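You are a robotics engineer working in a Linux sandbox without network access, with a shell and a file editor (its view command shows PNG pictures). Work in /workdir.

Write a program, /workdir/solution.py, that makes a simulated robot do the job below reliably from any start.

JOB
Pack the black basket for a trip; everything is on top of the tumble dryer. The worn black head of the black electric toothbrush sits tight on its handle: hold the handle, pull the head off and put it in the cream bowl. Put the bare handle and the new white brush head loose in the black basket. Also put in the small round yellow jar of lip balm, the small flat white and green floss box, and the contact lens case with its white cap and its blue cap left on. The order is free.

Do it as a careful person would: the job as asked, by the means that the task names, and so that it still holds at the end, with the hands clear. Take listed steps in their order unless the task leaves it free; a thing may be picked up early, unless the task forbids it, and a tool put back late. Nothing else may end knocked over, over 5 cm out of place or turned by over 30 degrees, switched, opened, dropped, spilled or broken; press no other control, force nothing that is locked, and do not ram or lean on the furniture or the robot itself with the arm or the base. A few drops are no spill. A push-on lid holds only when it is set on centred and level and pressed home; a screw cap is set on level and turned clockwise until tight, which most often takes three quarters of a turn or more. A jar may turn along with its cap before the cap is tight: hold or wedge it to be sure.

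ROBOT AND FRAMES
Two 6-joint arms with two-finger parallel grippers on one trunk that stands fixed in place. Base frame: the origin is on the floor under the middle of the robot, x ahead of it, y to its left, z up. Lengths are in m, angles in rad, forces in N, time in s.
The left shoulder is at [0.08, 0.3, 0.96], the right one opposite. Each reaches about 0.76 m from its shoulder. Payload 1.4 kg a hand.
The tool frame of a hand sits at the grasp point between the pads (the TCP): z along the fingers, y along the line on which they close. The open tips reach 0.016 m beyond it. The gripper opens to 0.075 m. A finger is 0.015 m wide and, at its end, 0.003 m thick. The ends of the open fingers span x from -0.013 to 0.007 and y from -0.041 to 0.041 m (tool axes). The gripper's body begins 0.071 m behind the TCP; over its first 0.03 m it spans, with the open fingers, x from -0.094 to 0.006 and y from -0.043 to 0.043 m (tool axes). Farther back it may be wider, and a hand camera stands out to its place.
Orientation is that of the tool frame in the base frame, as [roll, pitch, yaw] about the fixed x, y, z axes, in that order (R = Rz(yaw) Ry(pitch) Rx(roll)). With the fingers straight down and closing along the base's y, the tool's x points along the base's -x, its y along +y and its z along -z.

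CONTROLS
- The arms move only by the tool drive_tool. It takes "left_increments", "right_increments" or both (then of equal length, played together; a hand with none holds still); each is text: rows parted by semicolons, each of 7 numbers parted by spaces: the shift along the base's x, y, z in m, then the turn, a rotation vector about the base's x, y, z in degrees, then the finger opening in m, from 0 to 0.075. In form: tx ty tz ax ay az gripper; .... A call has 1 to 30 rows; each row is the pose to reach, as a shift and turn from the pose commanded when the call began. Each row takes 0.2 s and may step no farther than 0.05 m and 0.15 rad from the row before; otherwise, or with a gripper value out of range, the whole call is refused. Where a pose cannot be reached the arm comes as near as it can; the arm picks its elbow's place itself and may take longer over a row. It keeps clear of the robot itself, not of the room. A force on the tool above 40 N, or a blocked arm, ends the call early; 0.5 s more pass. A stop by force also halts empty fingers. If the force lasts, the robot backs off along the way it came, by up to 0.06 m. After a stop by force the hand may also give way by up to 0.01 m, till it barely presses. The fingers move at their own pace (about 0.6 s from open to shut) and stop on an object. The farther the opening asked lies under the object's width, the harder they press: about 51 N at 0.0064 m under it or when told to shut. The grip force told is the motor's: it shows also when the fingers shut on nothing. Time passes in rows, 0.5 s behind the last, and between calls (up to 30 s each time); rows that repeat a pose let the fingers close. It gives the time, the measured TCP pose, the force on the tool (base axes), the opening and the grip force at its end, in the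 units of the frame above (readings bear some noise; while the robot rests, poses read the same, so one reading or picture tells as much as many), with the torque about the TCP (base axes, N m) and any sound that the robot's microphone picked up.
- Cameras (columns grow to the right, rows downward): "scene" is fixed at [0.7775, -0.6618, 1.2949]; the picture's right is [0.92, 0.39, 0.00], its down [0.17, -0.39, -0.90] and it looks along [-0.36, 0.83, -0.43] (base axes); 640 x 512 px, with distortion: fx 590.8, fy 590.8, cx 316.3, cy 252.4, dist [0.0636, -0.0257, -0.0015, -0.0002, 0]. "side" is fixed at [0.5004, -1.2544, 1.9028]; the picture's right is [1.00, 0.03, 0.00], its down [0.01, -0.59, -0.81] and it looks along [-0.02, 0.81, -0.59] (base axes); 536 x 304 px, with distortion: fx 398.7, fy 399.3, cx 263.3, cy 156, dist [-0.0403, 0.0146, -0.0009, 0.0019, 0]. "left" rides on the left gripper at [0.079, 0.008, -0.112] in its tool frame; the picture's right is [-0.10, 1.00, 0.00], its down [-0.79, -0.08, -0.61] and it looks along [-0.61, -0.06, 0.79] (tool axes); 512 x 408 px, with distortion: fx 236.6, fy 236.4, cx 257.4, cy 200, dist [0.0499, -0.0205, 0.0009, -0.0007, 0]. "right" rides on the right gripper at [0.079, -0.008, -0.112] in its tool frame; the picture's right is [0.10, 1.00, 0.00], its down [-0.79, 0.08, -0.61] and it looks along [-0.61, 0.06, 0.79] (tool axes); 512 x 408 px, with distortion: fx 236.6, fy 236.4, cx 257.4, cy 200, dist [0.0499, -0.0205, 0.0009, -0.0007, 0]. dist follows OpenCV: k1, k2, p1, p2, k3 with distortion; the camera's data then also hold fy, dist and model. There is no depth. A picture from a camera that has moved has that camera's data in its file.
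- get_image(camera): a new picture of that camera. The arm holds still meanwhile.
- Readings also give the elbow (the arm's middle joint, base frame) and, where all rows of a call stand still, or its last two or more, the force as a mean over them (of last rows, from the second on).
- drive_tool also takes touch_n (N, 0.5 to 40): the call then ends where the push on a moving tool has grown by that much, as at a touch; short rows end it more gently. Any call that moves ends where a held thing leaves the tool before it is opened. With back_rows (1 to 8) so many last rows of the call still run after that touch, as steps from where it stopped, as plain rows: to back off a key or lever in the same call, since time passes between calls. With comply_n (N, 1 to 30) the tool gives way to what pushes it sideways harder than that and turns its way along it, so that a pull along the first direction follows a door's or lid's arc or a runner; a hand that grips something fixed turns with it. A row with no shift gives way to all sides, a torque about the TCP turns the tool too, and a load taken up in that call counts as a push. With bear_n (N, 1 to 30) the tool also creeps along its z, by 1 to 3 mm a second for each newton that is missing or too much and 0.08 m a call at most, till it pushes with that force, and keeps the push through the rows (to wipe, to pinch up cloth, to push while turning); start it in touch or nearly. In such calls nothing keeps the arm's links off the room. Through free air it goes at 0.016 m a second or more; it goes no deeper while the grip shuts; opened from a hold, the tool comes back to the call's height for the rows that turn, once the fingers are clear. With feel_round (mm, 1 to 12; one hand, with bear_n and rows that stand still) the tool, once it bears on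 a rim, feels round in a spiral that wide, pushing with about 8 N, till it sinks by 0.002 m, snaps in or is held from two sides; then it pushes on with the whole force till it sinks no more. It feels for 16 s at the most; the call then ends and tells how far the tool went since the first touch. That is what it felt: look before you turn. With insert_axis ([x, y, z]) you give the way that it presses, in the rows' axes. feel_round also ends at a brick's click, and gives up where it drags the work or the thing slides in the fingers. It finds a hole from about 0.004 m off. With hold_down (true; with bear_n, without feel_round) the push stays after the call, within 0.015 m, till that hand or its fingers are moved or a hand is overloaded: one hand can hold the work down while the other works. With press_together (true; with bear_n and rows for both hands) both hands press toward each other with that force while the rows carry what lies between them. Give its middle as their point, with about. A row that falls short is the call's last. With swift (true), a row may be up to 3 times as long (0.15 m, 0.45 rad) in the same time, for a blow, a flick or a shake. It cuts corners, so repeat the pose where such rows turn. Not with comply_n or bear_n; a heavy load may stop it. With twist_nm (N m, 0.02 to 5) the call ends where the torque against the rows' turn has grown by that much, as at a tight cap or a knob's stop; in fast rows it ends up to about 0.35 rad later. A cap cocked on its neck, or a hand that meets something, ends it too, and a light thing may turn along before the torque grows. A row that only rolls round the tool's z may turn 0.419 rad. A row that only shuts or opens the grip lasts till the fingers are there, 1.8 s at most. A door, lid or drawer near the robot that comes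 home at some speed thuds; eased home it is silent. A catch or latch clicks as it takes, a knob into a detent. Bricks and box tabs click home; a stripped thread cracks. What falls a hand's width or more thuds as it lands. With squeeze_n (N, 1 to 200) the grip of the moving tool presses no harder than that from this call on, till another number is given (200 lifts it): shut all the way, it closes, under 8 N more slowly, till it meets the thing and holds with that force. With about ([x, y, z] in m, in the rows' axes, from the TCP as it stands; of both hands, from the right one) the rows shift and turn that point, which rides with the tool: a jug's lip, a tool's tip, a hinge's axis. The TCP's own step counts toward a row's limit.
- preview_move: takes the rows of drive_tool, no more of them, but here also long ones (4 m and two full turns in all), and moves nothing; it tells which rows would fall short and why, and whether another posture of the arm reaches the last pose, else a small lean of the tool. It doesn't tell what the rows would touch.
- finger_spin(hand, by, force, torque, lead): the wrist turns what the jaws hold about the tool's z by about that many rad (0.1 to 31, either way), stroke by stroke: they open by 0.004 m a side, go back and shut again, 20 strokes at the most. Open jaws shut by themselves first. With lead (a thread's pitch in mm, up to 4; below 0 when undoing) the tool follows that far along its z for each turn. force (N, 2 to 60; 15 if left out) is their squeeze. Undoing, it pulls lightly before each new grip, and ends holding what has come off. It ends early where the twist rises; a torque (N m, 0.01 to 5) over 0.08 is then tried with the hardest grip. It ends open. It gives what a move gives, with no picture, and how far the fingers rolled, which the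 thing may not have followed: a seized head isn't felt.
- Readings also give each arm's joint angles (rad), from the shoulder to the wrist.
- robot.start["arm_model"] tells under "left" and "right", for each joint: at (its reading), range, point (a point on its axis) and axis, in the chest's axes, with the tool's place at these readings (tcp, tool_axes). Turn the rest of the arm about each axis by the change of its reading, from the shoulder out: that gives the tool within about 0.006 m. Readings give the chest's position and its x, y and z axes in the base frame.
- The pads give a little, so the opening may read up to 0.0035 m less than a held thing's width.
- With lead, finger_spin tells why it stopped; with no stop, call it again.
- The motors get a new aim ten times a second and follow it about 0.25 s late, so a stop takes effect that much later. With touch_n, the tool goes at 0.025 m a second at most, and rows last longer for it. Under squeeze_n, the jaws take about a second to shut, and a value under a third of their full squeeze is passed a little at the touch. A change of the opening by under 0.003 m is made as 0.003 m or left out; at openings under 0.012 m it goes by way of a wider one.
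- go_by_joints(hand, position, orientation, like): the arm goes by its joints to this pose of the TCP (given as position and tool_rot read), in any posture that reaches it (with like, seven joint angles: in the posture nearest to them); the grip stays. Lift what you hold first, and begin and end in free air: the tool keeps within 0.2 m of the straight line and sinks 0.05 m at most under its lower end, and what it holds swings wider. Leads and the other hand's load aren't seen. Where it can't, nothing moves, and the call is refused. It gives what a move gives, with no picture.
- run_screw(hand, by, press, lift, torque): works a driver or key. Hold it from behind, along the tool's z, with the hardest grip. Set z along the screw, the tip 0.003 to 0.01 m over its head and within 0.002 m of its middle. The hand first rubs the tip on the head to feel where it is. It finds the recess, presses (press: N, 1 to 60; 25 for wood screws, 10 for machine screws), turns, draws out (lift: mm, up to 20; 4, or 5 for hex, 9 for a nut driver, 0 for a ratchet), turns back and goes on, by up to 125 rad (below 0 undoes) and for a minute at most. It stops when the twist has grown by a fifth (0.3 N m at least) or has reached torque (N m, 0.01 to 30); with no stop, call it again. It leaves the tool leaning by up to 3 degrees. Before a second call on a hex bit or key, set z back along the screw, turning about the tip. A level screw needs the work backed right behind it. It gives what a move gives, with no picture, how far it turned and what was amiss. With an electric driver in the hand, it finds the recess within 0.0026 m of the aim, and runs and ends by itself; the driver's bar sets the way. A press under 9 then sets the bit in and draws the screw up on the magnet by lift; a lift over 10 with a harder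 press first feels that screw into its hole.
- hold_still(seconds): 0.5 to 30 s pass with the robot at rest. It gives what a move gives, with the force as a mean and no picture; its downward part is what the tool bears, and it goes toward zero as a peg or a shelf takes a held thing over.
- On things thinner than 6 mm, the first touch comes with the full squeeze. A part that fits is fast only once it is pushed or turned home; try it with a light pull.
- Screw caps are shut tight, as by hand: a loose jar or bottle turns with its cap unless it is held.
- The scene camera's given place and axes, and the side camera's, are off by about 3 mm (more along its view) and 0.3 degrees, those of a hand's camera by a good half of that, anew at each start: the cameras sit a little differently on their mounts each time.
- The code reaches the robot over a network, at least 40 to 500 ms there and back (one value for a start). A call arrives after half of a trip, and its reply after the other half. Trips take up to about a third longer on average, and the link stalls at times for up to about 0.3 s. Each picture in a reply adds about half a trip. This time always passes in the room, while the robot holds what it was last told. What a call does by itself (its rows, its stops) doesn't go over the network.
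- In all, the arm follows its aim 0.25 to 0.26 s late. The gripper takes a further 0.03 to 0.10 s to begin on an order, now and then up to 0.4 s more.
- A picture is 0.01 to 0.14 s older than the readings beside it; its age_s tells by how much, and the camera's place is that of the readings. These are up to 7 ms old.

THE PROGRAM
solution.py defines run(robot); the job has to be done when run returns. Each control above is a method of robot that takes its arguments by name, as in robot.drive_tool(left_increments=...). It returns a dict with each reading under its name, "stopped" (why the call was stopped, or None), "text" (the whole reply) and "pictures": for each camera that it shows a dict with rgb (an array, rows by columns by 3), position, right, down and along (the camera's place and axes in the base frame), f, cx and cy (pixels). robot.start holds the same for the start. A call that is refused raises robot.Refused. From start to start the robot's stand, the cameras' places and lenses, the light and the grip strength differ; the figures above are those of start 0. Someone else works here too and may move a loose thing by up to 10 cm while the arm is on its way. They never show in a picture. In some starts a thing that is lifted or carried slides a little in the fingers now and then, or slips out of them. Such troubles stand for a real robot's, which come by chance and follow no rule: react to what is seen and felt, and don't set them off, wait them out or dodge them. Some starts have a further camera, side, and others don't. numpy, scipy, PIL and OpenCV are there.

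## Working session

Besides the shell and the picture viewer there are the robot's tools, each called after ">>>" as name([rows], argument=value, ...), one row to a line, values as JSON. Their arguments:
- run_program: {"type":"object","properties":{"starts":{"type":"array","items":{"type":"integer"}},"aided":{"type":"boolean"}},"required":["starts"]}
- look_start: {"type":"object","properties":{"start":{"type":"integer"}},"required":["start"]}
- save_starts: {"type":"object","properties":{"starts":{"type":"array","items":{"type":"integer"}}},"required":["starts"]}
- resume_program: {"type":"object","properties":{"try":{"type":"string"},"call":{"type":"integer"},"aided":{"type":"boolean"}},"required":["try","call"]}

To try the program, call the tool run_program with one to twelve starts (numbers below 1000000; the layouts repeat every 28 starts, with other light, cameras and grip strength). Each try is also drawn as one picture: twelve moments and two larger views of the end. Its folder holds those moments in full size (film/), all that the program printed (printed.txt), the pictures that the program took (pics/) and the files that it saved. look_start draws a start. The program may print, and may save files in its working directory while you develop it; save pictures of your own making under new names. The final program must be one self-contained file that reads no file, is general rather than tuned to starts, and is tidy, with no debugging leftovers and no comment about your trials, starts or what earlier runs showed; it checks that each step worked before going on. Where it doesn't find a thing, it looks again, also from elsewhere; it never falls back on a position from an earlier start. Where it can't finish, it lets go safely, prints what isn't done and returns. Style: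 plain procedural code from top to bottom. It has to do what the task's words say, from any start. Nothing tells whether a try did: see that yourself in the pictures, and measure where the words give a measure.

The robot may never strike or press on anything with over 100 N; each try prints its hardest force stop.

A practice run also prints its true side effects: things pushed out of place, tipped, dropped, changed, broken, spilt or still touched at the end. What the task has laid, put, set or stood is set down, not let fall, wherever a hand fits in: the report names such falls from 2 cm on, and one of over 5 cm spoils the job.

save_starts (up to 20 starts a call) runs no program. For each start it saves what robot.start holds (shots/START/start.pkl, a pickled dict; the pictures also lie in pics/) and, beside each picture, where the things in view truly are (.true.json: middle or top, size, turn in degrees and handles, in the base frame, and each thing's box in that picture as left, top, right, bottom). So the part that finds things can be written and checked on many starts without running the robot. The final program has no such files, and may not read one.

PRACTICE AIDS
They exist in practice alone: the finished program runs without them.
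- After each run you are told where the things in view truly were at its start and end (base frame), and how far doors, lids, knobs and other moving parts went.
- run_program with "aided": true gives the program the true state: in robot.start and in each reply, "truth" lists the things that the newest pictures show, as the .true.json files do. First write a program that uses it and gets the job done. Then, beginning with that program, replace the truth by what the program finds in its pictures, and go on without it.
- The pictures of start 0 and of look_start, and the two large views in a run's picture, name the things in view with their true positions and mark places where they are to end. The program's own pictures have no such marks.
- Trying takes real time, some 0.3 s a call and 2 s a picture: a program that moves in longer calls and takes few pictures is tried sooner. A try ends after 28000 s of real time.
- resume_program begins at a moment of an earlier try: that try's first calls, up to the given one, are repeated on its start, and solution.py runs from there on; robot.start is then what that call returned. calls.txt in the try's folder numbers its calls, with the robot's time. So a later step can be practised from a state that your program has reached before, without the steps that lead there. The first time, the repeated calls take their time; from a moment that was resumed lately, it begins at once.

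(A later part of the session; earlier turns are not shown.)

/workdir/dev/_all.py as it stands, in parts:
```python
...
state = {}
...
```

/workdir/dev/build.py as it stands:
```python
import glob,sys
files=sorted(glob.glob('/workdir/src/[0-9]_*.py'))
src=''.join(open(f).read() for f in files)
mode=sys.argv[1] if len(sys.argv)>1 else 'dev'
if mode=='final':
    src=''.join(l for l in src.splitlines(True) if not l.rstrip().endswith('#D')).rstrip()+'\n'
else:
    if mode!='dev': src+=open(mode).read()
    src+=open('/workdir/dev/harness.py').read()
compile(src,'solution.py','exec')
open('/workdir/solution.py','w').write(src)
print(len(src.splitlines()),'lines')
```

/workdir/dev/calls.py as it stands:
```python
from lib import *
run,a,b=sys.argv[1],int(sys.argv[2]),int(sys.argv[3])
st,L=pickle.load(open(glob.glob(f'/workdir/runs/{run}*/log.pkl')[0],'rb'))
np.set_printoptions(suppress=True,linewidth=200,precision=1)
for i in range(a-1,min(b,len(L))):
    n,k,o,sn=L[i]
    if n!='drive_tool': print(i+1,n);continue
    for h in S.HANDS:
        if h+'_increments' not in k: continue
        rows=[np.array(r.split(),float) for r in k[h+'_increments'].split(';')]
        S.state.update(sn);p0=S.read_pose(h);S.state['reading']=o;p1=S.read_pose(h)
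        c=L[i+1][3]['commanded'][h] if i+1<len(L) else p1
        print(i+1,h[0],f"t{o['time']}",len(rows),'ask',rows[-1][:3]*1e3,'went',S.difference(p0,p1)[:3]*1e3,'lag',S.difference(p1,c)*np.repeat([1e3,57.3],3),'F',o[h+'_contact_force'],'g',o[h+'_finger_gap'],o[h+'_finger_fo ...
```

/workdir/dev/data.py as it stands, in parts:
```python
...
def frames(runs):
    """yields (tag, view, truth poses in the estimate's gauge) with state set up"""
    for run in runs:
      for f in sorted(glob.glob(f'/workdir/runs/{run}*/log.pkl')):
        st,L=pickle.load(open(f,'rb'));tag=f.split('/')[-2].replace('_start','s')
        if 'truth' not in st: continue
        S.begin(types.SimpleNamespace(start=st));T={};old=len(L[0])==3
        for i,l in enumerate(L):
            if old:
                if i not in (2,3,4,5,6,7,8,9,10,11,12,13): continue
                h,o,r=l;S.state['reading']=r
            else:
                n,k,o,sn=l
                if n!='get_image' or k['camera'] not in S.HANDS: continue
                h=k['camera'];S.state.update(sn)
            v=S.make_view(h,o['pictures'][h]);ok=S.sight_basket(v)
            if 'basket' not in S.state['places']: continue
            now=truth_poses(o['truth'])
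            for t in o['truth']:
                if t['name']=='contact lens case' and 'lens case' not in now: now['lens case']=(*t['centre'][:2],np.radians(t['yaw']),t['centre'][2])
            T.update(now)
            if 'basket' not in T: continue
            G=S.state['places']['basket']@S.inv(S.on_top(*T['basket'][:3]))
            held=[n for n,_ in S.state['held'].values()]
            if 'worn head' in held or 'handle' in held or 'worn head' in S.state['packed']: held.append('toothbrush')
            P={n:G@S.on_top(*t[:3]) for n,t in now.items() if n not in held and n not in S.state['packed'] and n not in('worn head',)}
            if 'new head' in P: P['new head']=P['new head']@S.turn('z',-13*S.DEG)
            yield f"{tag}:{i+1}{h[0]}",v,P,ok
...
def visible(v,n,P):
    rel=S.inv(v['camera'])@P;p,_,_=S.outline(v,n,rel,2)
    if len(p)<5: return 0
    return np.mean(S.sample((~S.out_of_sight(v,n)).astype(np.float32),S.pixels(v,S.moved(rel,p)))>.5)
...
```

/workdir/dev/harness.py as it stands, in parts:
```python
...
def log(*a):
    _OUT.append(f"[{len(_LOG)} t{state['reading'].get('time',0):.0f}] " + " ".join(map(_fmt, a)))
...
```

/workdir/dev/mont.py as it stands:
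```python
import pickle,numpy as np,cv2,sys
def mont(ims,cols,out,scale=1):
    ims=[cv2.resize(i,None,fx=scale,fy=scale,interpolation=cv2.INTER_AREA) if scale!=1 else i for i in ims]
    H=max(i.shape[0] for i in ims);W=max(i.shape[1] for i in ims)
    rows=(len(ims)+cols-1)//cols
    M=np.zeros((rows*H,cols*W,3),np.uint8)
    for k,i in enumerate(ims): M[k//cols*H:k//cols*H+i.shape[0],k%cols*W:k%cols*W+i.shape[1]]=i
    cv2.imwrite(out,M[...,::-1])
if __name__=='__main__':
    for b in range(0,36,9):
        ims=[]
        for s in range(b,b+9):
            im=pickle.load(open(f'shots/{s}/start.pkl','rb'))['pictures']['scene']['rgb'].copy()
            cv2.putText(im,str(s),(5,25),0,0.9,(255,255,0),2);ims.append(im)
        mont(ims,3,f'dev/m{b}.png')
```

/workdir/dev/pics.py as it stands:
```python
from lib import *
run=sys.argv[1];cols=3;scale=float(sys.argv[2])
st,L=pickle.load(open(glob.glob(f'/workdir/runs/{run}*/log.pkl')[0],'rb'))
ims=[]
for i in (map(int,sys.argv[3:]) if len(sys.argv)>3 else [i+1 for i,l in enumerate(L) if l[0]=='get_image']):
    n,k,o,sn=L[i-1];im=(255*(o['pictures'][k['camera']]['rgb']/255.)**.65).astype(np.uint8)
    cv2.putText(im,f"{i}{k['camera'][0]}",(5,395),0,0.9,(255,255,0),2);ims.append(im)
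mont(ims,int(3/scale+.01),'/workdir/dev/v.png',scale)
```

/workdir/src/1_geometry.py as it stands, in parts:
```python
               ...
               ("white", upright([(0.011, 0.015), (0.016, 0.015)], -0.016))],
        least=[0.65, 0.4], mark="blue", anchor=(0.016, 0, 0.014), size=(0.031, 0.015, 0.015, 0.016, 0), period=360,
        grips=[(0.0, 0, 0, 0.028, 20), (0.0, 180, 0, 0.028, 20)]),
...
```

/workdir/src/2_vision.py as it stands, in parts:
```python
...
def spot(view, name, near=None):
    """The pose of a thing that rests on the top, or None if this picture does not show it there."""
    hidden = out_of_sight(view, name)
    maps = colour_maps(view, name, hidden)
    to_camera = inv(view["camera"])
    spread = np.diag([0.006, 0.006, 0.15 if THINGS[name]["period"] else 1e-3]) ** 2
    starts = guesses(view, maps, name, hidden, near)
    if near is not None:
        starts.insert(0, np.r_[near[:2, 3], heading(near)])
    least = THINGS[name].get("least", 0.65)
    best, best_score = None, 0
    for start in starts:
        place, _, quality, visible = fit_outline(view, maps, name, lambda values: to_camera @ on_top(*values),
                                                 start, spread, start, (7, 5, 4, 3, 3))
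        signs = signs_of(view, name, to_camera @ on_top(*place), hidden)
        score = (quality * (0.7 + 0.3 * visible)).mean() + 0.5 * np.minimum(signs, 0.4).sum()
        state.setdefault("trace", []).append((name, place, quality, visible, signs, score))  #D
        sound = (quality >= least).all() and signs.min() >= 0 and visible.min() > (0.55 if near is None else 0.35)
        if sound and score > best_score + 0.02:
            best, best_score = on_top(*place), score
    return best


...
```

View /workdir/dev/v.png

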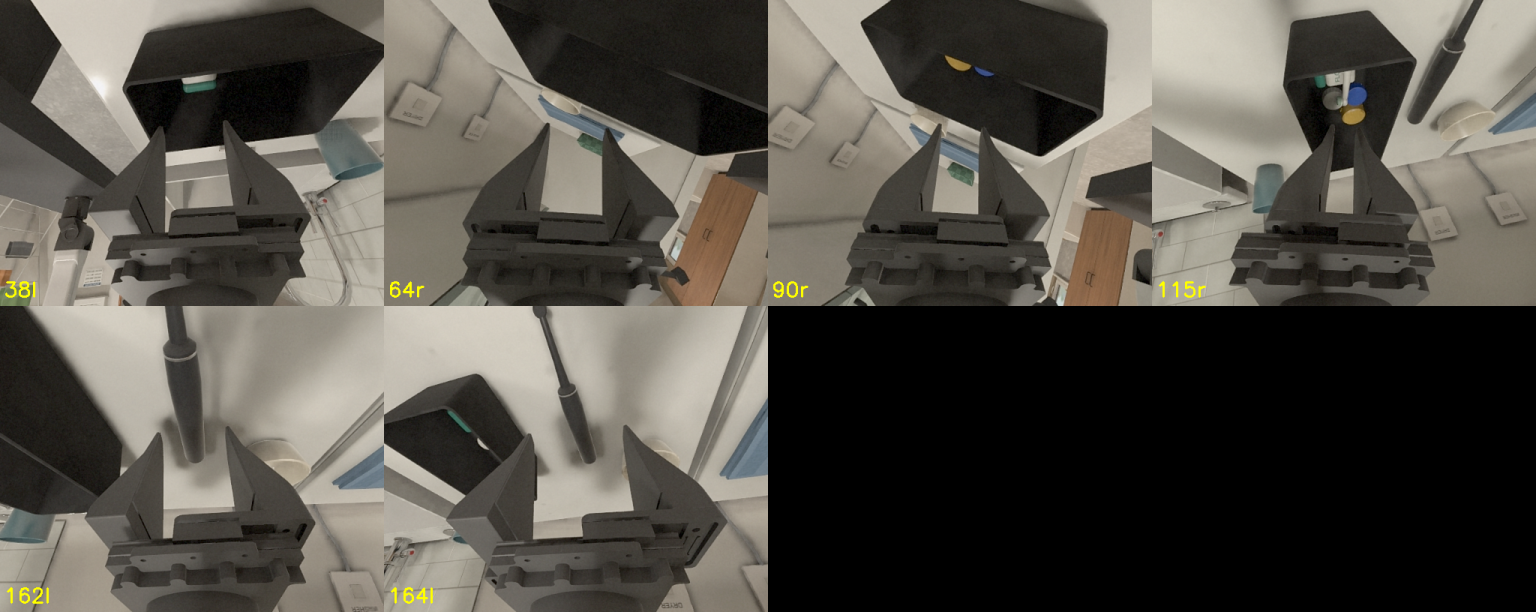

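```bash
cd /workdir && python - <<'E'
p='src/2_vision.py';s=open(p).read()
s=s.replace("""        sound = (quality >= least).all() and signs.min() >= 0 and visible.min() > (0.55 if near is None else 0.35)
""","""        shown = visible.min() > 0.55 if near is None else visible[0] > 0.35 and visible.min() > 0.1
        sound = shown and (quality >= least).all() and signs.min() >= 0
""")
open(p,'w').write(s)
p='dev/data.py';s=open(p).read()
s=s.replace("h=k['camera'];S.state.update(sn)","""h=k['camera'];S.state.update(sn)
                if i>130 and run=='009': break""")
open(p,'w').write(s)
E
cd dev; time python t5.py all 009 2>&1 | tail -60
```

```text
009s1:13r lens case WRONG [  28.    6. -151.] vis 0.57 d 0.32 [0.83 0.44] [1. 1.] [0] 0.63
009s1:41r lens case WRONG [  7.  13. -76.] vis 0.53 d 0.16 [0.89 0.45] [0.86 0.87] [0] 0.65
009s1:46r lens case WRONG [ 11. -19.  93.] vis 0.41 d 0.10 [0.94 0.44] [0.71 0.66] [0] 0.62
009s1:101r toothbrush WRONG [17.  2. -0.] vis 0.65 d 0.33 [0.81 0.81] [1.  0.6] [0] 0.76
009s2:9r new head MISS vis 1.00 d 0.42
009s3:3l floss MISS vis 1.00 d 0.41
009s3:9r lens case MISS vis 1.00 d 0.42
009s3:18l toothbrush MISS vis 0.78 d 0.30 [0.9  0.95] [0.54 0.99] [0] 0.86
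009s3:105r bowl MISS vis 0.94 d 0.39 [0.75] [0.89] [-0.02  0.  ] 0.72
009s4:46r lens case WRONG [ 1. -5. 14.] vis 0.83 d 0.14 [0.99 0.41] [1.  0.6] [0] 0.67
bowl {'ok': 29, 'miss': 1} mean [-7.   2.8  0. ] sd [0. 0. 0.] t 0.05
floss {'ok': 18, 'miss': 1} mean [-4.3  2.9 -0. ] sd [3.7 1.5 1.7] t 0.09
toothbrush {'ok': 32, 'wrong': 1, 'miss': 1} mean [0.2 1.1 0.5] sd [1.7 0.7 0.3] t 0.75
mug {'ok': 22} t 0.04
lip balm {'ok': 16} mean [ 0.8 -1.3  0. ] sd [1.9 2.2 0. ] t 0.02
lens case {'ok': 20, 'wrong': 4, 'miss': 1} mean [-0.5 -1.6 -0.5] sd [1.  1.1 1.5] t 0.11
new head {'ok': 22, 'miss': 1} mean [-1.3 -0.9  0.6] sd [3.2 1.5 1.2] t 0.08
real	1m52.894s
user	1m51.055s
sys	0m0.402s
```

View /workdir/dev/v.png

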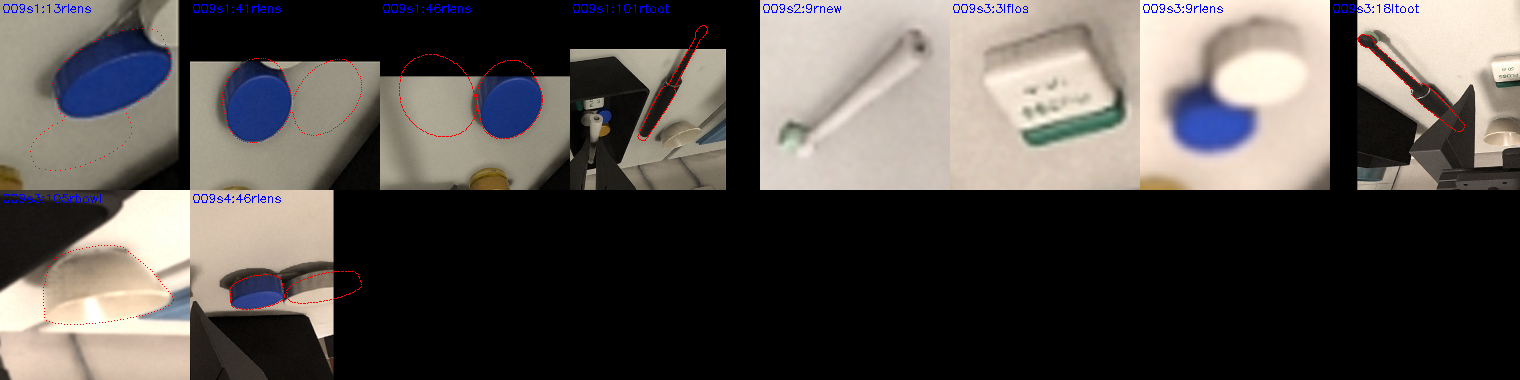

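```bash
cd /workdir && sed -i 's/least=\[0.65, 0.4\], mark="blue"/least=[0.65, 0.5], mark="blue"/' src/1_geometry.py && cd dev && python t5.py "lens case" 004 008 009 2>&1 | tail; cd ..; python dev/build.py
```

```text
009s3:9r lens case MISS vis 1.00 d 0.42
009s4:46r lens case MISS vis 0.83 d 0.14 [1.   0.39] [1.   0.84] [0] 0.69
lens case {'ok': 44, 'miss': 2} mean [-0.  -1.5 -0.7] sd [1.1 1.3 2.5] t 0.10
1424 lines
```

>>> run_program(starts=[7,8,9], aided=true)

```text
start 7: the program ran to its end; ended at 337 s after 229 calls; force stops 0; side effects: none; picture: runs/010_start7/film.png
truly, at the start (base frame, m): electric toothbrush middle [0.506, 0.22, 0.866], turned -90.0 degrees; black brush basket top [0.48, 0.08, 0.853], turned 0.0 degrees; lip balm jar middle [0.54, -0.03, 0.863], turned -90.0 degrees; sealed floss box middle [0.47, 0.32, 0.858], turned -90.0 degrees; contact lens case middle [0.45, -0.04, 0.856], turned 0.0 degrees; new brush head middle [0.519, -0.131, 0.856], turned 0.0 degrees; worn brush head middle [0.389, 0.22, 0.865], turned -90.0 degrees; tumble dryer water tank middle [0.378, 0.308, 0.768], slid to 0.0 (shut 0.0, open 0.2); lather bowl middle [0.6, 0.32, 0.873], turned -90.0 degrees; tumble dryer start button middle [0.304, -0.135, 0.76], slid to -0.0 (shut 0.0, open 0.002); tumble dryer program dial middle [0.296, 0.125, 0.776], turned to 0.0 degrees (shut 0.0, open 315.0); black brush basket middle [0.48, 0.08, 0.895], turned 0.0 degrees; white lens case cap middle [0.434, -0.04, 0.86], turned 0.0 degrees; blue lens case cap middle [0.466, -0.04, 0.86], turned 0.0 degrees; blue hand towel middle [0.581, 0.585, 0.858], its own corners [[0.428, 0.484, 0.855], [0.728, 0.484, 0.854], [0.729, 0.492, 0.863],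 [0.431, 0.493, 0.864]], 58% lying open; tooth mug middle [0.7, -0.1, 0.898], turned -90.0 degrees
truly, at the end (base frame, m): electric toothbrush middle [0.478, 0.058, 0.884], turned -94.0 degrees; black brush basket top [0.48, 0.079, 0.853], turned 0.0 degrees; lip balm jar middle [0.534, 0.093, 0.867], turned -74.0 degrees; sealed floss box middle [0.445, 0.073, 0.862], turned -173.0 degrees; contact lens case middle [0.493, 0.081, 0.86], turned 83.0 degrees; new brush head middle [0.451, 0.109, 0.87], turned -94.0 degrees; tumble dryer water tank middle [0.378, 0.308, 0.768], slid to 0.0 (shut 0.0, open 0.2); worn brush head middle [0.588, 0.32, 0.882], turned -97.0 degrees; lather bowl middle [0.608, 0.32, 0.873], turned -91.0 degrees; toothbrush power button middle [0.449, 0.074, 0.882], slid to -0.0 (shut 0.0, open 0.003); tumble dryer program dial middle [0.296, 0.125, 0.776], turned to 0.0 degrees (shut 0.0, open 315.0); tumble dryer start button middle [0.304, -0.135, 0.76], slid to -0.0 (shut 0.0, open 0.002); black brush basket middle [0.48, 0.079, 0.895], turned 0.0 degrees; blue lens case cap middle [0.496, 0.097, 0.864], turned 83.0 degrees; white lens case cap middle [0.491, 0.065, 0.864], turned 83.0 degrees; blue hand towel middle [0.581, 0.585, 0.858], its own corners [[0.428, 0.484, 0.855], [0.728, 0.484, 0.854], [0.729, 0.492, 0.863], [0.431, 0.493, 0.864]], 58% lying open
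truly, parts that move: tumble dryer water tank slides from 0 (shut) to 200 (open) mm: 0 at the start, 0 to 0 on the way, 0 at the end; tumble dryer start button slides from 0 (shut) to 2 (open) mm: -0 at the start, -0 to -0 on the way, -0 at the end; tumble dryer program dial turns from 0 (shut) to 315 (open) degrees: 0 at the start, 0 to 0 on the way, 0 at the end; tumble dryer power button slides from 0 (shut) to 2 (open) mm: -0 at the start, -0 to -0 on the way, -0 at the end; toothbrush power button slides from 0 (shut) to 3 (open) mm: -0 at the start, -0 to -0 on the way, -0 at the end

start 8: the program ran to its end; ended at 352 s after 208 calls; force stops 0; side effects: none; picture: runs/010_start8/film.png
truly, at the start (base frame, m): electric toothbrush middle [0.506, 0.17, 0.866], turned -90.0 degrees; black brush basket top [0.48, 0.03, 0.853], turned 0.0 degrees; lip balm jar middle [0.54, -0.08, 0.863], turned -90.0 degrees; sealed floss box middle [0.47, 0.27, 0.858], turned -90.0 degrees; contact lens case middle [0.45, -0.09, 0.856], turned 0.0 degrees; new brush head middle [0.519, -0.181, 0.856], turned 0.0 degrees; tumble dryer water tank middle [0.378, 0.258, 0.768], slid to 0.0 (shut 0.0, open 0.2); worn brush head middle [0.389, 0.17, 0.865], turned -90.0 degrees; washing machine start button middle [0.324, 0.445, 0.76], slid to -0.0 (shut 0.0, open 0.002); lather bowl middle [0.6, 0.27, 0.873], turned -90.0 degrees; white lens case cap middle [0.434, -0.09, 0.86], turned 0.0 degrees; blue lens case cap middle [0.466, -0.09, 0.86], turned 0.0 degrees; tumble dryer program dial middle [0.296, 0.075, 0.776], turned to 0.0 degrees (shut 0.0, open 315.0); black brush basket middle [0.48, 0.03, 0.895], turned 0.0 degrees; blue hand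 towel middle [0.581, 0.535, 0.858], its own corners [[0.428, 0.434, 0.855], [0.728, 0.434, 0.854], [0.729, 0.442, 0.863], [0.431, 0.443, 0.864]], 58% lying open; tooth mug middle [0.7, -0.15, 0.898], turned -90.0 degrees
truly, at the end (base frame, m): electric toothbrush middle [0.479, 0.011, 0.885], turned -96.0 degrees; black brush basket top [0.48, 0.03, 0.853], turned 0.0 degrees; lip balm jar middle [0.532, 0.039, 0.867], turned -69.0 degrees; sealed floss box middle [0.45, 0.028, 0.862], turned 179.0 degrees; contact lens case middle [0.493, 0.033, 0.86], turned 90.0 degrees; new brush head middle [0.462, 0.038, 0.876], turned 12.0 degrees; tumble dryer water tank middle [0.378, 0.258, 0.768], slid to 0.0 (shut 0.0, open 0.2); worn brush head middle [0.596, 0.277, 0.882], turned -125.0 degrees; tumble dryer start button middle [0.304, -0.185, 0.76], slid to -0.0 (shut 0.0, open 0.002); lather bowl middle [0.605, 0.269, 0.873], turned -92.0 degrees; blue hand towel middle [0.581, 0.535, 0.858], its own corners [[0.428, 0.434, 0.855], [0.728, 0.434, 0.854], [0.729, 0.442, 0.863], [0.431, 0.443, 0.864]], 58% lying open; tumble dryer program dial middle [0.296, 0.075, 0.776], turned to 0.0 degrees (shut 0.0, open 315.0); tumble dryer power button middle [0.304, -0.08, 0.76], slid to -0.0 (shut 0.0, open 0.002); blue lens case cap middle [0.493, 0.049, 0.865], turned 90.0 degrees; black brush basket middle [0.48, 0.03, 0.895], turned 0.0 degrees; white lens case cap middle [0.493, 0.017, 0.864], turned 90.0 degrees
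truly, parts that move: tumble dryer water tank slides from 0 (shut) to 200 (open) mm: 0 at the start, 0 to 0 on the way, 0 at the end; washing machine start button slides from 0 (shut) to 2 (open) mm: -0 at the start, -0 to -0 on the way, -0 at the end; tumble dryer program dial turns from 0 (shut) to 315 (open) degrees: 0 at the start, 0 to 0 on the way, 0 at the end; tumble dryer power button slides from 0 (shut) to 2 (open) mm: -0 at the start, -0 to -0 on the way, -0 at the end; washing machine program dial turns from 0 (shut) to 315 (open) degrees: 0 at the start, 0 to 0 on the way, 0 at the end; tumble dryer drum turns from 0 (shut) to 120 (open) degrees: 0 at the start, 0 to 0 on the way, 0 at the end; tumble dryer start button slides from 0 (shut) to 2 (open) mm: -0 at the start, -0 to -0 on the way, -0 at the end

start 9: the program ran to its end; ended at 276 s after 168 calls; force stops 0; side effects: toothbrush on the floor; toothbrush/cap on the floor; picture: runs/010_start9/film.png
truly, at the start (base frame, m): electric toothbrush middle [0.556, 0.12, 0.866], turned -90.0 degrees; black brush basket top [0.53, -0.02, 0.853], turned 0.0 degrees; lip balm jar middle [0.59, -0.13, 0.863], turned -90.0 degrees; sealed floss box middle [0.52, 0.22, 0.858], turned -90.0 degrees; contact lens case middle [0.5, -0.14, 0.856], turned 0.0 degrees; new brush head middle [0.569, -0.231, 0.856], turned 0.0 degrees; tumble dryer start button middle [0.354, -0.235, 0.76], slid to -0.0 (shut 0.0, open 0.002); tumble dryer water tank middle [0.428, 0.208, 0.768], slid to 0.0 (shut 0.0, open 0.2); washing machine start button middle [0.374, 0.395, 0.76], slid to -0.0 (shut 0.0, open 0.002); worn brush head middle [0.439, 0.12, 0.865], turned -90.0 degrees;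 white lens case cap middle [0.484, -0.14, 0.86], turned 0.0 degrees; blue lens case cap middle [0.516, -0.14, 0.86], turned 0.0 degrees; tumble dryer power button middle [0.354, -0.13, 0.76], slid to -0.0 (shut 0.0, open 0.002); washing machine power button middle [0.374, 0.5, 0.76], slid to -0.0 (shut 0.0, open 0.002); lather bowl middle [0.65, 0.22, 0.873], turned -90.0 degrees; tumble dryer program dial middle [0.346, 0.025, 0.776], turned to 0.0 degrees (shut 0.0, open 315.0)
truly, at the end (base frame, m): electric toothbrush middle [-0.373, 0.716, 0.014], turned 157.0 degrees; black brush basket top [0.53, -0.02, 0.853], turned 0.0 degrees; lip balm jar middle [0.579, -0.003, 0.867], turned -75.0 degrees; sealed floss box middle [0.504, -0.028, 0.862], turned -179.0 degrees; new brush head middle [0.509, -0.014, 0.877], turned -25.0 degrees; tumble dryer start button middle [0.354, -0.235, 0.76], slid to -0.0 (shut 0.0, open 0.002); tumble dryer water tank middle [0.428, 0.208, 0.768], slid to -0.0 (shut 0.0, open 0.2); tumble dryer power button middle [0.354, -0.13, 0.76], slid to -0.0 (shut 0.0, open 0.002); blue hand towel middle [0.631, 0.485, 0.858], its own corners [[0.478, 0.384, 0.855], [0.778, 0.384, 0.854], [0.779, 0.392, 0.863], [0.481, 0.393, 0.864]], 58% lying open; lather bowl middle [0.65, 0.22, 0.873], turned -90.0 degrees; black brush basket middle [0.53, -0.02, 0.895], turned 0.0 degrees; white lens case cap middle [0.546, -0.031, 0.866], turned 90.0 degrees; laundry pod middle [0.549, 0.68, 0.863], turned -86.0 degrees; tumble dryer program dial middle [0.346, 0.025, 0.776], turned to 0.0 degrees (shut 0.0, open 315.0); blue lens case cap middle [0.546, 0.001, 0.866], turned 90.0 degrees; laundry pod middle [0.599, 0.684, 0.863], turned -65.0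 degrees
truly, parts that move: tumble dryer start button slides from 0 (shut) to 2 (open) mm: -0 at the start, -0 to -0 on the way, -0 at the end; tumble dryer water tank slides from 0 (shut) to 200 (open) mm: 0 at the start, 0 to 0 on the way, -0 at the end; washing machine start button slides from 0 (shut) to 2 (open) mm: -0 at the start, -0 to -0 on the way, -0 at the end; tumble dryer power button slides from 0 (shut) to 2 (open) mm: -0 at the start, -0 to -0 on the way, -0 at the end; washing machine power button slides from 0 (shut) to 2 (open) mm: -0 at the start, -0 to -0 on the way, -0 at the end; tumble dryer program dial turns from 0 (shut) to 315 (open) degrees: 0 at the start, 0 to 0 on the way, 0 at the end; washing machine program dial turns from 0 (shut) to 315 (open) degrees: 0 at the start, 0 to 0 on the way, 0 at the end
```

```bash
cd /workdir; grep -n "pull plan" runs/010_start9/log.txt | head -1; cut -c1-230 runs/010_start9/log.txt | awk '/pull plan/{f=1} f' | head -40
```

```text
71:[111 t164] pull plan -1.426 [0.5609,0.107] [-3.,30.,30.,-10.] 0.9906
[111 t164] pull plan -1.426 [0.5609,0.107] [-3.,30.,30.,-10.] 0.9906
[111 t164] pick toothbrush -0.0082
[111 t164] travel right 18 margin 0.0045 top 1.02
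[112 t170] grasp toothbrush left <0.555,0.107,0.866|-3,22,0>
[112 t170] travel left 17 margin 0.0062 top 1.017
[114 t174] look left  |baske -1,-12,-2 |mug |bowl 3,-14 |tooth 1,-12,-1
[117 t177] down True 0.0011 miss [0.004,0.0001,-0.0011] [-4.2, 0.3, 2.9] press 0.0129
[119 t178] look left  |baske -1,-12,-2 |bowl 8,-11
[120 t180] gap 0.0270 58.4
[120 t180] pull plan -0.0500 [0.4209,0.1422] [-107.,23.,40.,-2.] 0.0012
[120 t180] travel left 20 margin 0.0030 top 0.9029
[125 t192] set down toothbrush [-0.0026,0.0026,-0.0058] 0.0112
[127 t193] look left  |baske -1,-13,-2 ||held tooth 2,-8,3 y-1 t1/89 foot0.849
[130 t196] look left  |baske -1,-13,-1
[130 t196] pull plan -0.0498 [0.4209,0.1422] [-107.,22.,40.,-4.] 0.0338
[130 t196] travel left 19 margin 0.0045 top 1.02
[131 t202] grasp toothbrush right <0.416,0.129,0.867|73,40,-4>
[131 t202] travel right 26 margin 0.0030 top 1.018
[134 t209] look right 
[134 t209] travel right 25 margin 0.0041 top 1.02
[136 t216] travel left 11 margin 0.0100 top 1.018
[138 t219] look left  |baske -1,-13,-1
[138 t219] travel left 8 margin 0.0100 top 1.04
[140 t223] look left  |baske -0,-14,-1 |bowl 3,-14
[140 t223] travel left 8 margin 0.0100 top 1.042
[142 t226] look left  |baske -1,-14,-1 |bowl 4,-16
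[142 t226] travel left 10 margin 0.0100 top 1.01
[144 t229] look left  |baske -0,-15,-1 |bowl 10,-17
[144 t229] travel left 10 margin 0.0100 top 1.04
[146 t233] look left  |baske 0,-15,-1
[146 t233] travel left 11 margin 0.0100 top 1.04
[148 t236] look left  |baske 0,-16,-1 |bowl 3,-14
[148 t236] travel left 11 margin 0.0100 top 1.004
[150 t241] look left  |baske 0,-16,-1 |bowl 9,-17
[150 t241] travel left 12 margin 0.0100 top 1.02
[152 t244] look left  |baske 0,-16,-1 |bowl 4,-20
[152 t244] travel left 14 margin 0.0100 top 1.021
[153 t248] travel right 7 margin 0.0100 top 1.04
[155 t251] look right  |baske 1,-15,-1
[155 t251] travel right 8 margin 0.0100 top 1.042
```

```bash
cd /workdir && cut -c1-230 runs/010_start7/log.txt | awk '/pull plan/{f=1} f'; grep -h -E "STOP|LOST|Error|NOVESSEL" runs/010_start*/log.txt | cut -c1-200
```

```text
[112 t163] pull plan -1.5 [0.517,0.2197] [-1.,35.,18.,-9.] 0.6010
[112 t163] pick toothbrush -0.0082
[112 t163] travel right 21 margin 0.0026 top 1.02
[113 t169] grasp toothbrush left <0.511,0.220,0.865|-1,19,0>
[113 t169] travel left 13 margin 0.0071 top 1.019
[115 t172] look left  |baske 8,-0,-0 |mug 13,-10 |bowl 16,2 |tooth 12,0,-1
[118 t176] down True 0.0018 miss [0.0007,0.0002,-0.0019] [-2.0, 0.0, 4.5] press 0.0106
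[120 t177] look left  |baske 8,-0,-0 |bowl 16,3
[121 t179] gap 0.0270 59.6
[121 t179] pull plan -0.0287 [0.4024,-0.0986] [-55.,40.,19.,-0.] 0.6902
[121 t179] travel left 27 margin 0.0030 top 0.9886
[126 t192] set down toothbrush [-0.0019,0.0019,-0.0045] 0.0127
[128 t193] look left  |mug 31,-14 ||held tooth 12,-1,2 y-1 t1/90 foot0.849
[131 t196] look left  |mug 27,-13 |tooth 11,-5,-1
[131 t196] pull plan -0.0267 [0.4036,-0.1044] [-55.,40.,23.,-1.] 0.8327
[131 t196] travel left 25 margin 0.0005 top 1.02
[133 t203] grasp toothbrush right <0.410,-0.114,0.865|125,23,-1>
[133 t203] travel right 22 margin 0.0063 top 1.021
[135 t208] look right  |baske 9,1,-0 |tooth 11,-2,-0
[138 t212] down True -0.0017 miss [-0.0002,0.0004,0.0017] [2.5, -0.6, 5.7] press 0.0072
[140 t213] look right  |baske 9,2,-0
[141 t216] gap 0.0270 60.2
[141 t216] grasp toothbrush left <0.345,-0.020,0.864|-54,40,0>
[141 t216] travel left 18 margin 0.0014 top 1.018
[143 t220] look left  |baske 10,1,0
[146 t224] down True 0.0018 miss [0.0003,0.0012,-0.0012] [-5.4, 5.7, 4.3] press 0.0048
[148 t225] look left  |baske 10,1,0 |mug 30,-12
[149 t226] gap 0.0253 59.8
[153 t232] pull plan -0.0282 [0.4039,-0.1009] [-54.,40.,21.,-1.] 0.7639
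[153 t232] travel left 19 margin 0.0030 top 1.02
[154 t237] grasp toothbrush right <0.411,-0.110,0.865|126,21,-1>
[154 t237] travel right 4 margin 0.0034 top 0.9165
[156 t239] look right  |baske 10,2,0 |tooth 12,-2,-0
[159 t242] down True 0.0025 miss [-0.0027,0.0003,-0.0031] [-0.7, -0.9, 1.6] press 0.0068
[161 t243] look right  |baske 10,2,0
[162 t246] gap 0.0270 60.3
[162 t246] grasp toothbrush left <0.345,-0.020,0.863|-54,40,0>
[162 t246] travel left 18 margin 0.0015 top 1.018
[164 t250] look left  |baske 10,2,0 |tooth 10,-3,0
[167 t254] down True 0.0017 miss [-0.0008,0.0014,-0.0016] [-3.1, 4.6, 4.0] press 0.0065
[169 t255] look left  |baske 10,2,0 |mug 32,-11
[170 t256] gap 0.0107 60
[172 t259] pull [-0.008,-0.001,0.006,0.002,-0.017,0.] [-0.005,0.,0.003,-0.001,0.03,0.003] 0.0107 0.0270 False
[173 t260] pull [-0.024,-0.001,0.006,0.001,-0.016,-0.] [0.005,-0.002,0.004,-0.006,0.013,-0.009] 0.0107 0.0270 True
[174 t262] pull [-0.041,-0.003,0.005,-0.001,-0.005,-0.001] [0.01,-0.,0.005,0.004,0.008,-0.005] 0.0107 0.0270 False
[175 t262] look left  |baske 10,2,0 ||held handl 11,-5,-2 y0 t1/89 foot0.864 ||held worn  15,-1,-5 y-1 t1/85 foot0.871
[175 t262] plan worn head left merit -0.0233 [-0.0099,0.0011,0.0052] [-9.,39.,0.,3.] 0.0252
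[175 t262] travel left 27 margin 0.0024 top 0.9842
[178 t270] look left  |bowl 11,3 ||held handl 12,-5,-2 y0 t1/89 foot0.864 ||held worn  16,5,-5 y-1 t1/87 foot0.927
[184 t276] placed False <0.010,0.000,0.022|-7,40,0> miss [-0.0034,-0.0012,-0.0053] [-6.0, 0.2, 3.4] 0.0229
[185 t276] look left  ||held handl 12,-4,-2 y0 t1/89 foot0.864 ||held worn  12,5,-18 y-5 t1/62 foot0.858
[192 t283] look left  |bowl 13,1 ||held handl 12,-5,-1 y0 t1/89 foot0.864
[192 t283] inside True
[192 t283] travel left 15 margin 0.0053 top 1.02
[193 t287] travel right 4 margin 0.0030 top 0.8895
[197 t291] set down handle [0.0003,-0.0006,-0.0037] 0.0068
[199 t292] look right  |baske 11,2,0 ||held handl 11,-4,-2 y0 t0/89 foot0.85
[202 t295] look right  |baske 11,2,0 |handl 12,-4,-0
[202 t295] pick handle -0.0082
[202 t295] travel right 22 margin 0.0030 top 1.02
[203 t300] grasp handle left <0.399,-0.098,0.864|-55,19,-0>
[203 t300] travel left 25 margin 0.0021 top 1.017
[206 t307] look left  |mug 25,-6 |handl 11,-3,-0
[209 t311] down True 0.0036 miss [0.0017,-0.0035,-0.0036] [-5.8, 7.7, 2.9] press 0.0150
[211 t312] look left  |mug 25,-6 |handl 10,-3,-0
[212 t314] gap 0.0270 59.6
[212 t314] plan handle left merit -0.0679 [0.001,0.004,0.0231] [25.,19.,5.,11.] 0.0129
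[212 t314] travel left 19 margin 0.0030 top 0.9940
[214 t320] look left  |baske 11,3,-0 |mug 25,-5 |bowl 12,4 ||held handl 14,6,2 y0 t9/98 foot0.944
[220 t326] placed True <0.001,0.001,0.052|-2,20,4> miss [-0.0051,0.0024,-0.0065] [6.2, -4.3, 5.9] 0.0153
[221 t326] look left  |baske 11,3,-0 |bowl 19,8 ||held handl 15,5,2 y0 t5/91 foot0.876
[228 t333] look left  |baske 12,2,-0 |mug 24,-7 |bowl 17,6
[228 t333] inside True
[228 t333] travel left 16 margin 0.0100 top 1.02
[229 t337] packed ['floss', 'lip balm', 'lens case', 'new head', 'worn head', 'handle']
cpu 34
[157 t270] NOVESSEL
[193 t329] NOVESSEL
```

```bash
cd /workdir/dev && python calls.py 010_start9 121 130 && python - <<'E'
from lib import *
for run,idx in (('010_start9',range(119,136)),('010_start7',range(126,151))):
    st,L=pickle.load(open(glob.glob(f'/workdir/runs/{run}*/log.pkl')[0],'rb'))
    for i in idx:
        n,k,o,sn=L[i-1]
        if n=='get_image':
            print(run,i,o['time'],[(t['name'][:12],t['centre'],t['yaw'],t['tilt']) for t in o['truth'] if ('toothbrush' in t['name'] or 'worn' in t['name']) and 'centre' in t])
E
python pics.py 010_start9 0.75 119 127 130 134; cp v.png v1.png;  python pics.py 010_start7 0.75 128 131 143 148; python -c "
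import cv2,numpy as np
cv2.imwrite('v.png',np.vstack([cv2.imread('v1.png'),cv2.imread('v.png')]))"
```

```text
121 l t188.3 24 ask [-116.9   35.9   34.1] went [-116.1   38.8   24. ] lag [ 0.2 -0.6  5.7 -0.8 -0.8 -0.1] F [4.4, -1.0, -1.2] g 0.027 58.0 q3 1.445  
122 l t189.3 2 ask [ -8.    2.4 -12.7] went [ -8.4   3.2 -10. ] lag [ 0.6 -1.3  3.  -1.  -0.6  0.1] F [3.7, -1.1, -0.6] g 0.027 58.6 q3 1.531  
123 l t190.4 2 ask [  0.7  -1.4 -12.1] went [  0.2  -0.9 -13.8] lag [ 1.1 -1.8  4.7 -1.  -0.5 -0. ] F [1.9, -2.0, 0.1] g 0.027 57.6 q3 1.588  
124 l t191.3 1 ask [ 0.6 -0.5 -8.3] went [ 3.1 -1.4 -1.1] lag [-1.4 -0.9 -2.5 -0.5  0.4 -0.1] F [-2.3, 0.7, 1.5] g 0.027 57.6 q3 1.592  
125 l t192.1 1 ask [ -2.5   0.9 -10.2] went [ 0.  -1.7 -1.6] lag [ -3.9   1.7 -11.2   0.6   1.2  -0.2] F [2.2, -0.6, 4.7] g 0.027 58.4 q3 1.599  
126 l t192.9 1 ask [0.  0.  9.2] went [-0.4  0.2  0.7] lag [-3.5  1.5 -2.7  0.5  1.  -0.2] F [-3.6, 0.7, 0.2] g 0.027 58.0 q3 1.595  
127 get_image
128 l t194.5 2 ask [0. 0. 0.] went [-1.9  0.5  0.1] lag [-1.6  1.  -2.8  0.5  0.5 -0.2] F [-3.9, 1.1, -0.6] g 0.035 0.0 q3 1.595  
129 l t196.2 5 ask [ 5.2 18.7 56.1] went [ 1.3 19.1 46.5] lag [ 2.3  0.6  6.8 -0.1 -0.9 -0.3] F [-0.5, -1.3, -1.6] g 0.035 0.1 q3 1.442  
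130 get_imageTraceback (most recent call last):
  File "<stdin>", line 7, in <module>
KeyError: 'time'
```

View /workdir/dev/v.png

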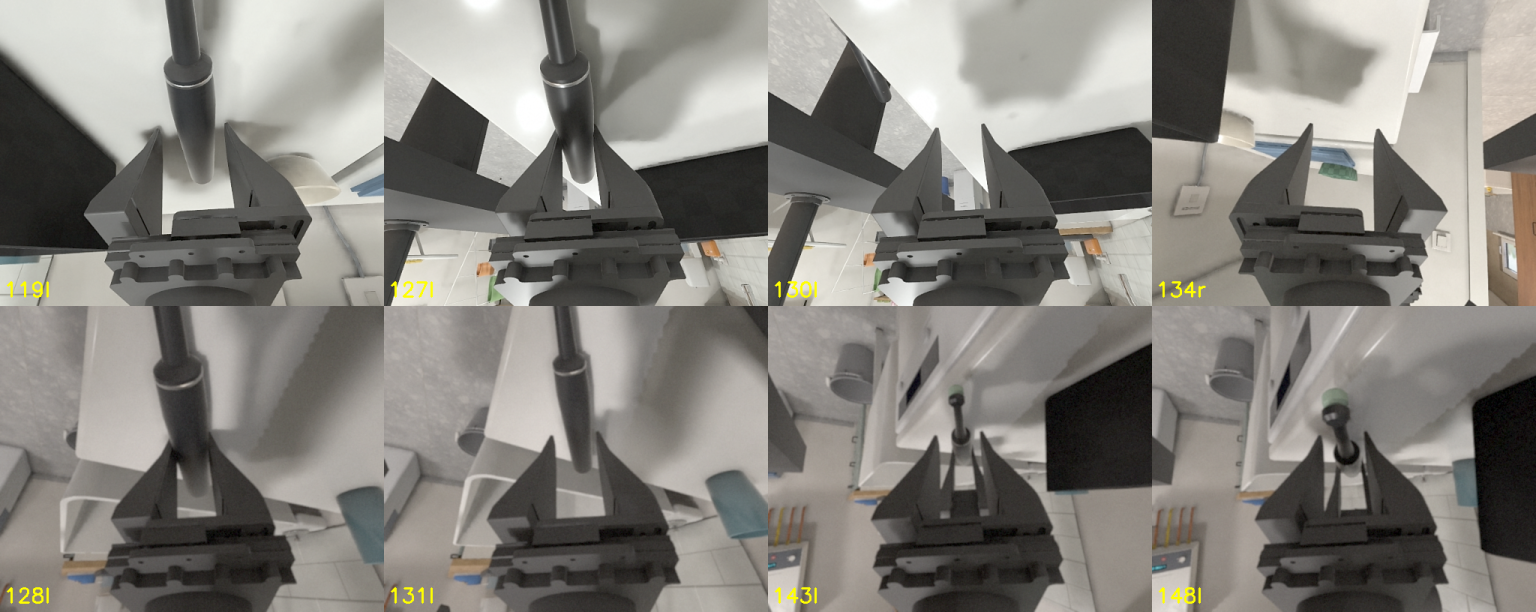

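```bash
cd /workdir/dev && cat > tr.py <<'E'
from lib import *
run,a,b,keys=sys.argv[1],int(sys.argv[2]),int(sys.argv[3]),sys.argv[4].split(',')
st,L=pickle.load(open(glob.glob(f'/workdir/runs/{run}*/log.pkl')[0],'rb'))
for i in range(a,min(b,len(L))+1):
    n,k,o,sn=L[i-1]
    if n=='get_image':
        print(i,k['camera'][0],sn['reading']['time'],*[f"{t['name'][:14]} {t['centre']} y{t['yaw']} t{t['tilt']};" for t in o['truth'] if any(x in t['name'] for x in keys) and 'centre' in t])
E
python tr.py 010_start9 112 136 toothbrush,worn; python tr.py 010_start7 126 229 toothbrush,worn;python tr.py 010_start8 120 229 toothbrush,worn; python calls.py 010_start7 142 150
```

```text
114 l 173.6 electric tooth [0.556, 0.12, 0.866] y-90.0 t89; worn brush hea [0.439, 0.12, 0.865] y-90.0 t89;
119 l 178.2 electric tooth [0.556, 0.12, 0.866] y-90.0 t89; worn brush hea [0.439, 0.12, 0.865] y-90.0 t89;
127 l 192.9 electric tooth [0.421, 0.148, 0.865] y164.0 t89; worn brush hea [0.453, 0.26, 0.864] y164.0 t89;
130 l 196.2 electric tooth [0.221, 0.157, 0.628] y-34.0 t102; worn brush hea [0.3, 0.24, 0.606] y-34.0 t102;
134 r 208.8 electric tooth [-0.373, 0.716, 0.014] y157.0 t90;
128 l 192.6 electric tooth [0.392, -0.099, 0.864] y-144.0 t90; worn brush hea [0.324, -0.005, 0.862] y-144.0 t90;
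131 l 195.9 electric tooth [0.393, -0.099, 0.866] y-144.0 t89; worn brush hea [0.325, -0.005, 0.865] y-144.0 t89;
135 r 208.4 electric tooth [0.393, -0.099, 0.866] y-144.0 t89; worn brush hea [0.325, -0.005, 0.865] y-144.0 t89;
140 r 212.9 electric tooth [0.393, -0.099, 0.866] y-144.0 t89; worn brush hea [0.325, -0.005, 0.865] y-144.0 t89;
143 l 219.9 electric tooth [0.392, -0.1, 0.866] y-144.0 t89; worn brush hea [0.324, -0.005, 0.866] y-144.0 t89;
148 l 224.8 electric tooth [0.392, -0.1, 0.866] y-144.0 t89; worn brush hea [0.324, -0.005, 0.866] y-144.0 t89;
156 r 238.7 electric tooth [0.391, -0.1, 0.866] y-144.0 t89; worn brush hea [0.323, -0.005, 0.865] y-144.0 t89;
161 r 242.9 electric tooth [0.391, -0.1, 0.866] y-144.0 t89; worn brush hea [0.323, -0.005, 0.865] y-144.0 t89;
164 l 250.3 electric tooth [0.391, -0.1, 0.866] y-145.0 t89; worn brush hea [0.323, -0.005, 0.866] y-145.0 t89;
169 l 254.8 electric tooth [0.391, -0.1, 0.866] y-145.0 t89; worn brush hea [0.324, -0.005, 0.866] y-145.0 t89;
175 l 261.7 electric tooth [0.394, -0.108, 0.88] y-145.0 t89; worn brush hea [0.294, 0.024, 0.883] y-144.0 t85;
178 l 270.4 electric tooth [0.394, -0.108, 0.88] y-145.0 t89; worn brush hea [0.564, 0.317, 0.938] y-97.0 t87;
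185 l 276.5 electric tooth [0.394, -0.109, 0.88] y-145.0 t89; worn brush hea [0.592, 0.32, 0.886] y-92.0 t62;
192 l 282.8 electric tooth [0.395, -0.109, 0.88] y-145.0 t89; worn brush hea [0.588, 0.32, 0.882] y-97.0 t53;
199 r 291.7 electric tooth [0.39, -0.099, 0.866] y-145.0 t89; worn brush hea [0.588, 0.32, 0.882] y-97.0 t53;
202 r 295.0 electric tooth [0.39, -0.099, 0.866] y-145.0 t89; worn brush hea [0.588, 0.32, 0.882] y-97.0 t53;
206 l 306.8 electric tooth [0.39, -0.099, 0.866] y-145.0 t89;
211 l 311.8 electric tooth [0.39, -0.099, 0.866] y-145.0 t89;
214 l 319.7 electric tooth [0.463, 0.084, 0.969] y-92.0 t98; worn brush hea [0.588, 0.32, 0.882] y-97.0 t53;
221 l 326.2 electric tooth [0.483, 0.078, 0.893] y-92.0 t91; worn brush hea [0.588, 0.32, 0.882] y-97.0 t53;
127 l 215.0 electric tooth [0.369, -0.113, 0.866] y-154.0 t88; worn brush hea [0.319, -0.008, 0.867] y-154.0 t88;
130 l 220.0 electric tooth [0.37, -0.113, 0.866] y-154.0 t89; worn brush hea [0.319, -0.008, 0.865] y-154.0 t89;
135 r 234.9 electric tooth [0.37, -0.113, 0.866] y-154.0 t89; worn brush hea [0.319, -0.008, 0.865] y-154.0 t89;
140 r 240.5 electric tooth [0.37, -0.113, 0.866] y-154.0 t89; worn brush hea [0.319, -0.008, 0.865] y-154.0 t89;
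143 l 248.0 electric tooth [0.368, -0.113, 0.866] y-155.0 t89; worn brush hea [0.319, -0.008, 0.865] y-155.0 t89;
148 l 253.9 electric tooth [0.368, -0.113, 0.866] y-155.0 t89; worn brush hea [0.319, -0.008, 0.865] y-155.0 t89;
154 l 261.4 electric tooth [0.376, -0.133, 0.877] y-155.0 t88; worn brush hea [0.308, 0.016, 0.882] y-154.0 t85;
157 l 270.3 electric tooth [0.377, -0.133, 0.878] y-154.0 t88; worn brush hea [0.584, 0.278, 0.935] y-123.0 t86;
163 l 277.1 electric tooth [0.377, -0.133, 0.878] y-154.0 t88; worn brush hea [0.602, 0.276, 0.886] y-126.0 t60;
170 l 285.6 electric tooth [0.377, -0.133, 0.878] y-154.0 t88; worn brush hea [0.596, 0.277, 0.882] y-125.0 t51;
177 r 296.2 electric tooth [0.371, -0.111, 0.867] y-155.0 t88; worn brush hea [0.596, 0.277, 0.882] y-125.0 t51;
180 r 300.0 electric tooth [0.371, -0.111, 0.866] y-155.0 t89; worn brush hea [0.596, 0.277, 0.882] y-125.0 t51;
185 l 314.8 electric tooth [0.371, -0.111, 0.866] y-155.0 t89; worn brush hea [0.596, 0.277, 0.882] y-125.0 t51;
190 l 320.5 electric tooth [0.371, -0.111, 0.866] y-155.0 t89; worn brush hea [0.596, 0.277, 0.882] y-125.0 t51;
193 l 328.9 electric tooth [0.469, 0.014, 0.981] y-102.0 t107; worn brush hea [0.596, 0.277, 0.882] y-125.0 t51;
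200 l 338.0 electric tooth [0.477, 0.014, 0.887] y-97.0 t90; worn brush hea [0.596, 0.277, 0.882] y-125.0 t51;
207 l 347.0 electric tooth [0.479, 0.011, 0.885] y-96.0 t87; worn brush hea [0.596, 0.277, 0.882] y-125.0 t51;
142 l t219.9 18 ask [  -5.7 -343.8 -118.9] went [  -7.8 -338.9 -119.5] lag [ 2.3 -5.4  2.3 -0.5 -0.7 -0.7] F [-3.4, 3.5, -1.2] g 0.035 0.0 q3 2.15  
143 get_image
144 l t222.0 3 ask [ 14.3 -21.7 -15.7] went [ 14.3 -22.5 -14.8] lag [ 2.3 -4.6  1.5 -0.5 -0.7 -0.5] F [-2.4, 4.0, -0.2] g 0.035 0.0 q3 2.093  
145 l t223.0 2 ask [  6.8  -8.6 -15. ] went [  7.  -9. -14.] lag [ 2.1 -4.2  0.4 -0.5 -0.6 -0.2] F [-4.2, 5.5, 0.3] g 0.035 0.1 q3 2.073  
146 l t224.0 2 ask [  4.3  -5.9 -14.5] went [ 4.  -7.1 -9.3] lag [ 2.3 -3.  -4.8 -0.2 -0.1  0.1] F [-5.4, 5.7, 4.3] g 0.035 0.0 q3 2.066  
147 l t224.8 1 ask [0.  0.  6.8] went [ 2.1 -1.9  3.1] lag [ 0.2 -1.1 -1.1  0.1  0.2  0.1] F [-4.8, 4.6, -1.3] g 0.035 0.1 q3 2.056  
148 get_image
149 l t226.4 2 ask [0. 0. 0.] went [1.  0.3 0.5] lag [-0.8 -1.4 -1.6 -0.   0.5  0.1] F [-0.8, 1.2, 0.3] g 0.0253 59.8 q3 2.054 {'squeeze_n': 200} 
150 l t227.9 2 ask [0. 0. 0.] went [-0.3 -0.1  0. ] lag [-0.5 -1.3 -1.6 -0.   0.5  0.1] F [-0.5, 1.3, 0.2] g 0.0363 0.1 q3 2.054  Traceback (most recent call last):
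  File "/workdir/dev/tr.py", line 7, in <module>
    print(i,k['camera'][0],sn['reading']['time'],*[f"{t['name'][:14]} {t['centre']} y{t['yaw']} t{t['tilt']};" for t in o['truth'] if any(x in t['name'] for x in keys) and 'centre' in t])
                                                                                      ~^^^^^^^
KeyError: 'yaw'
```

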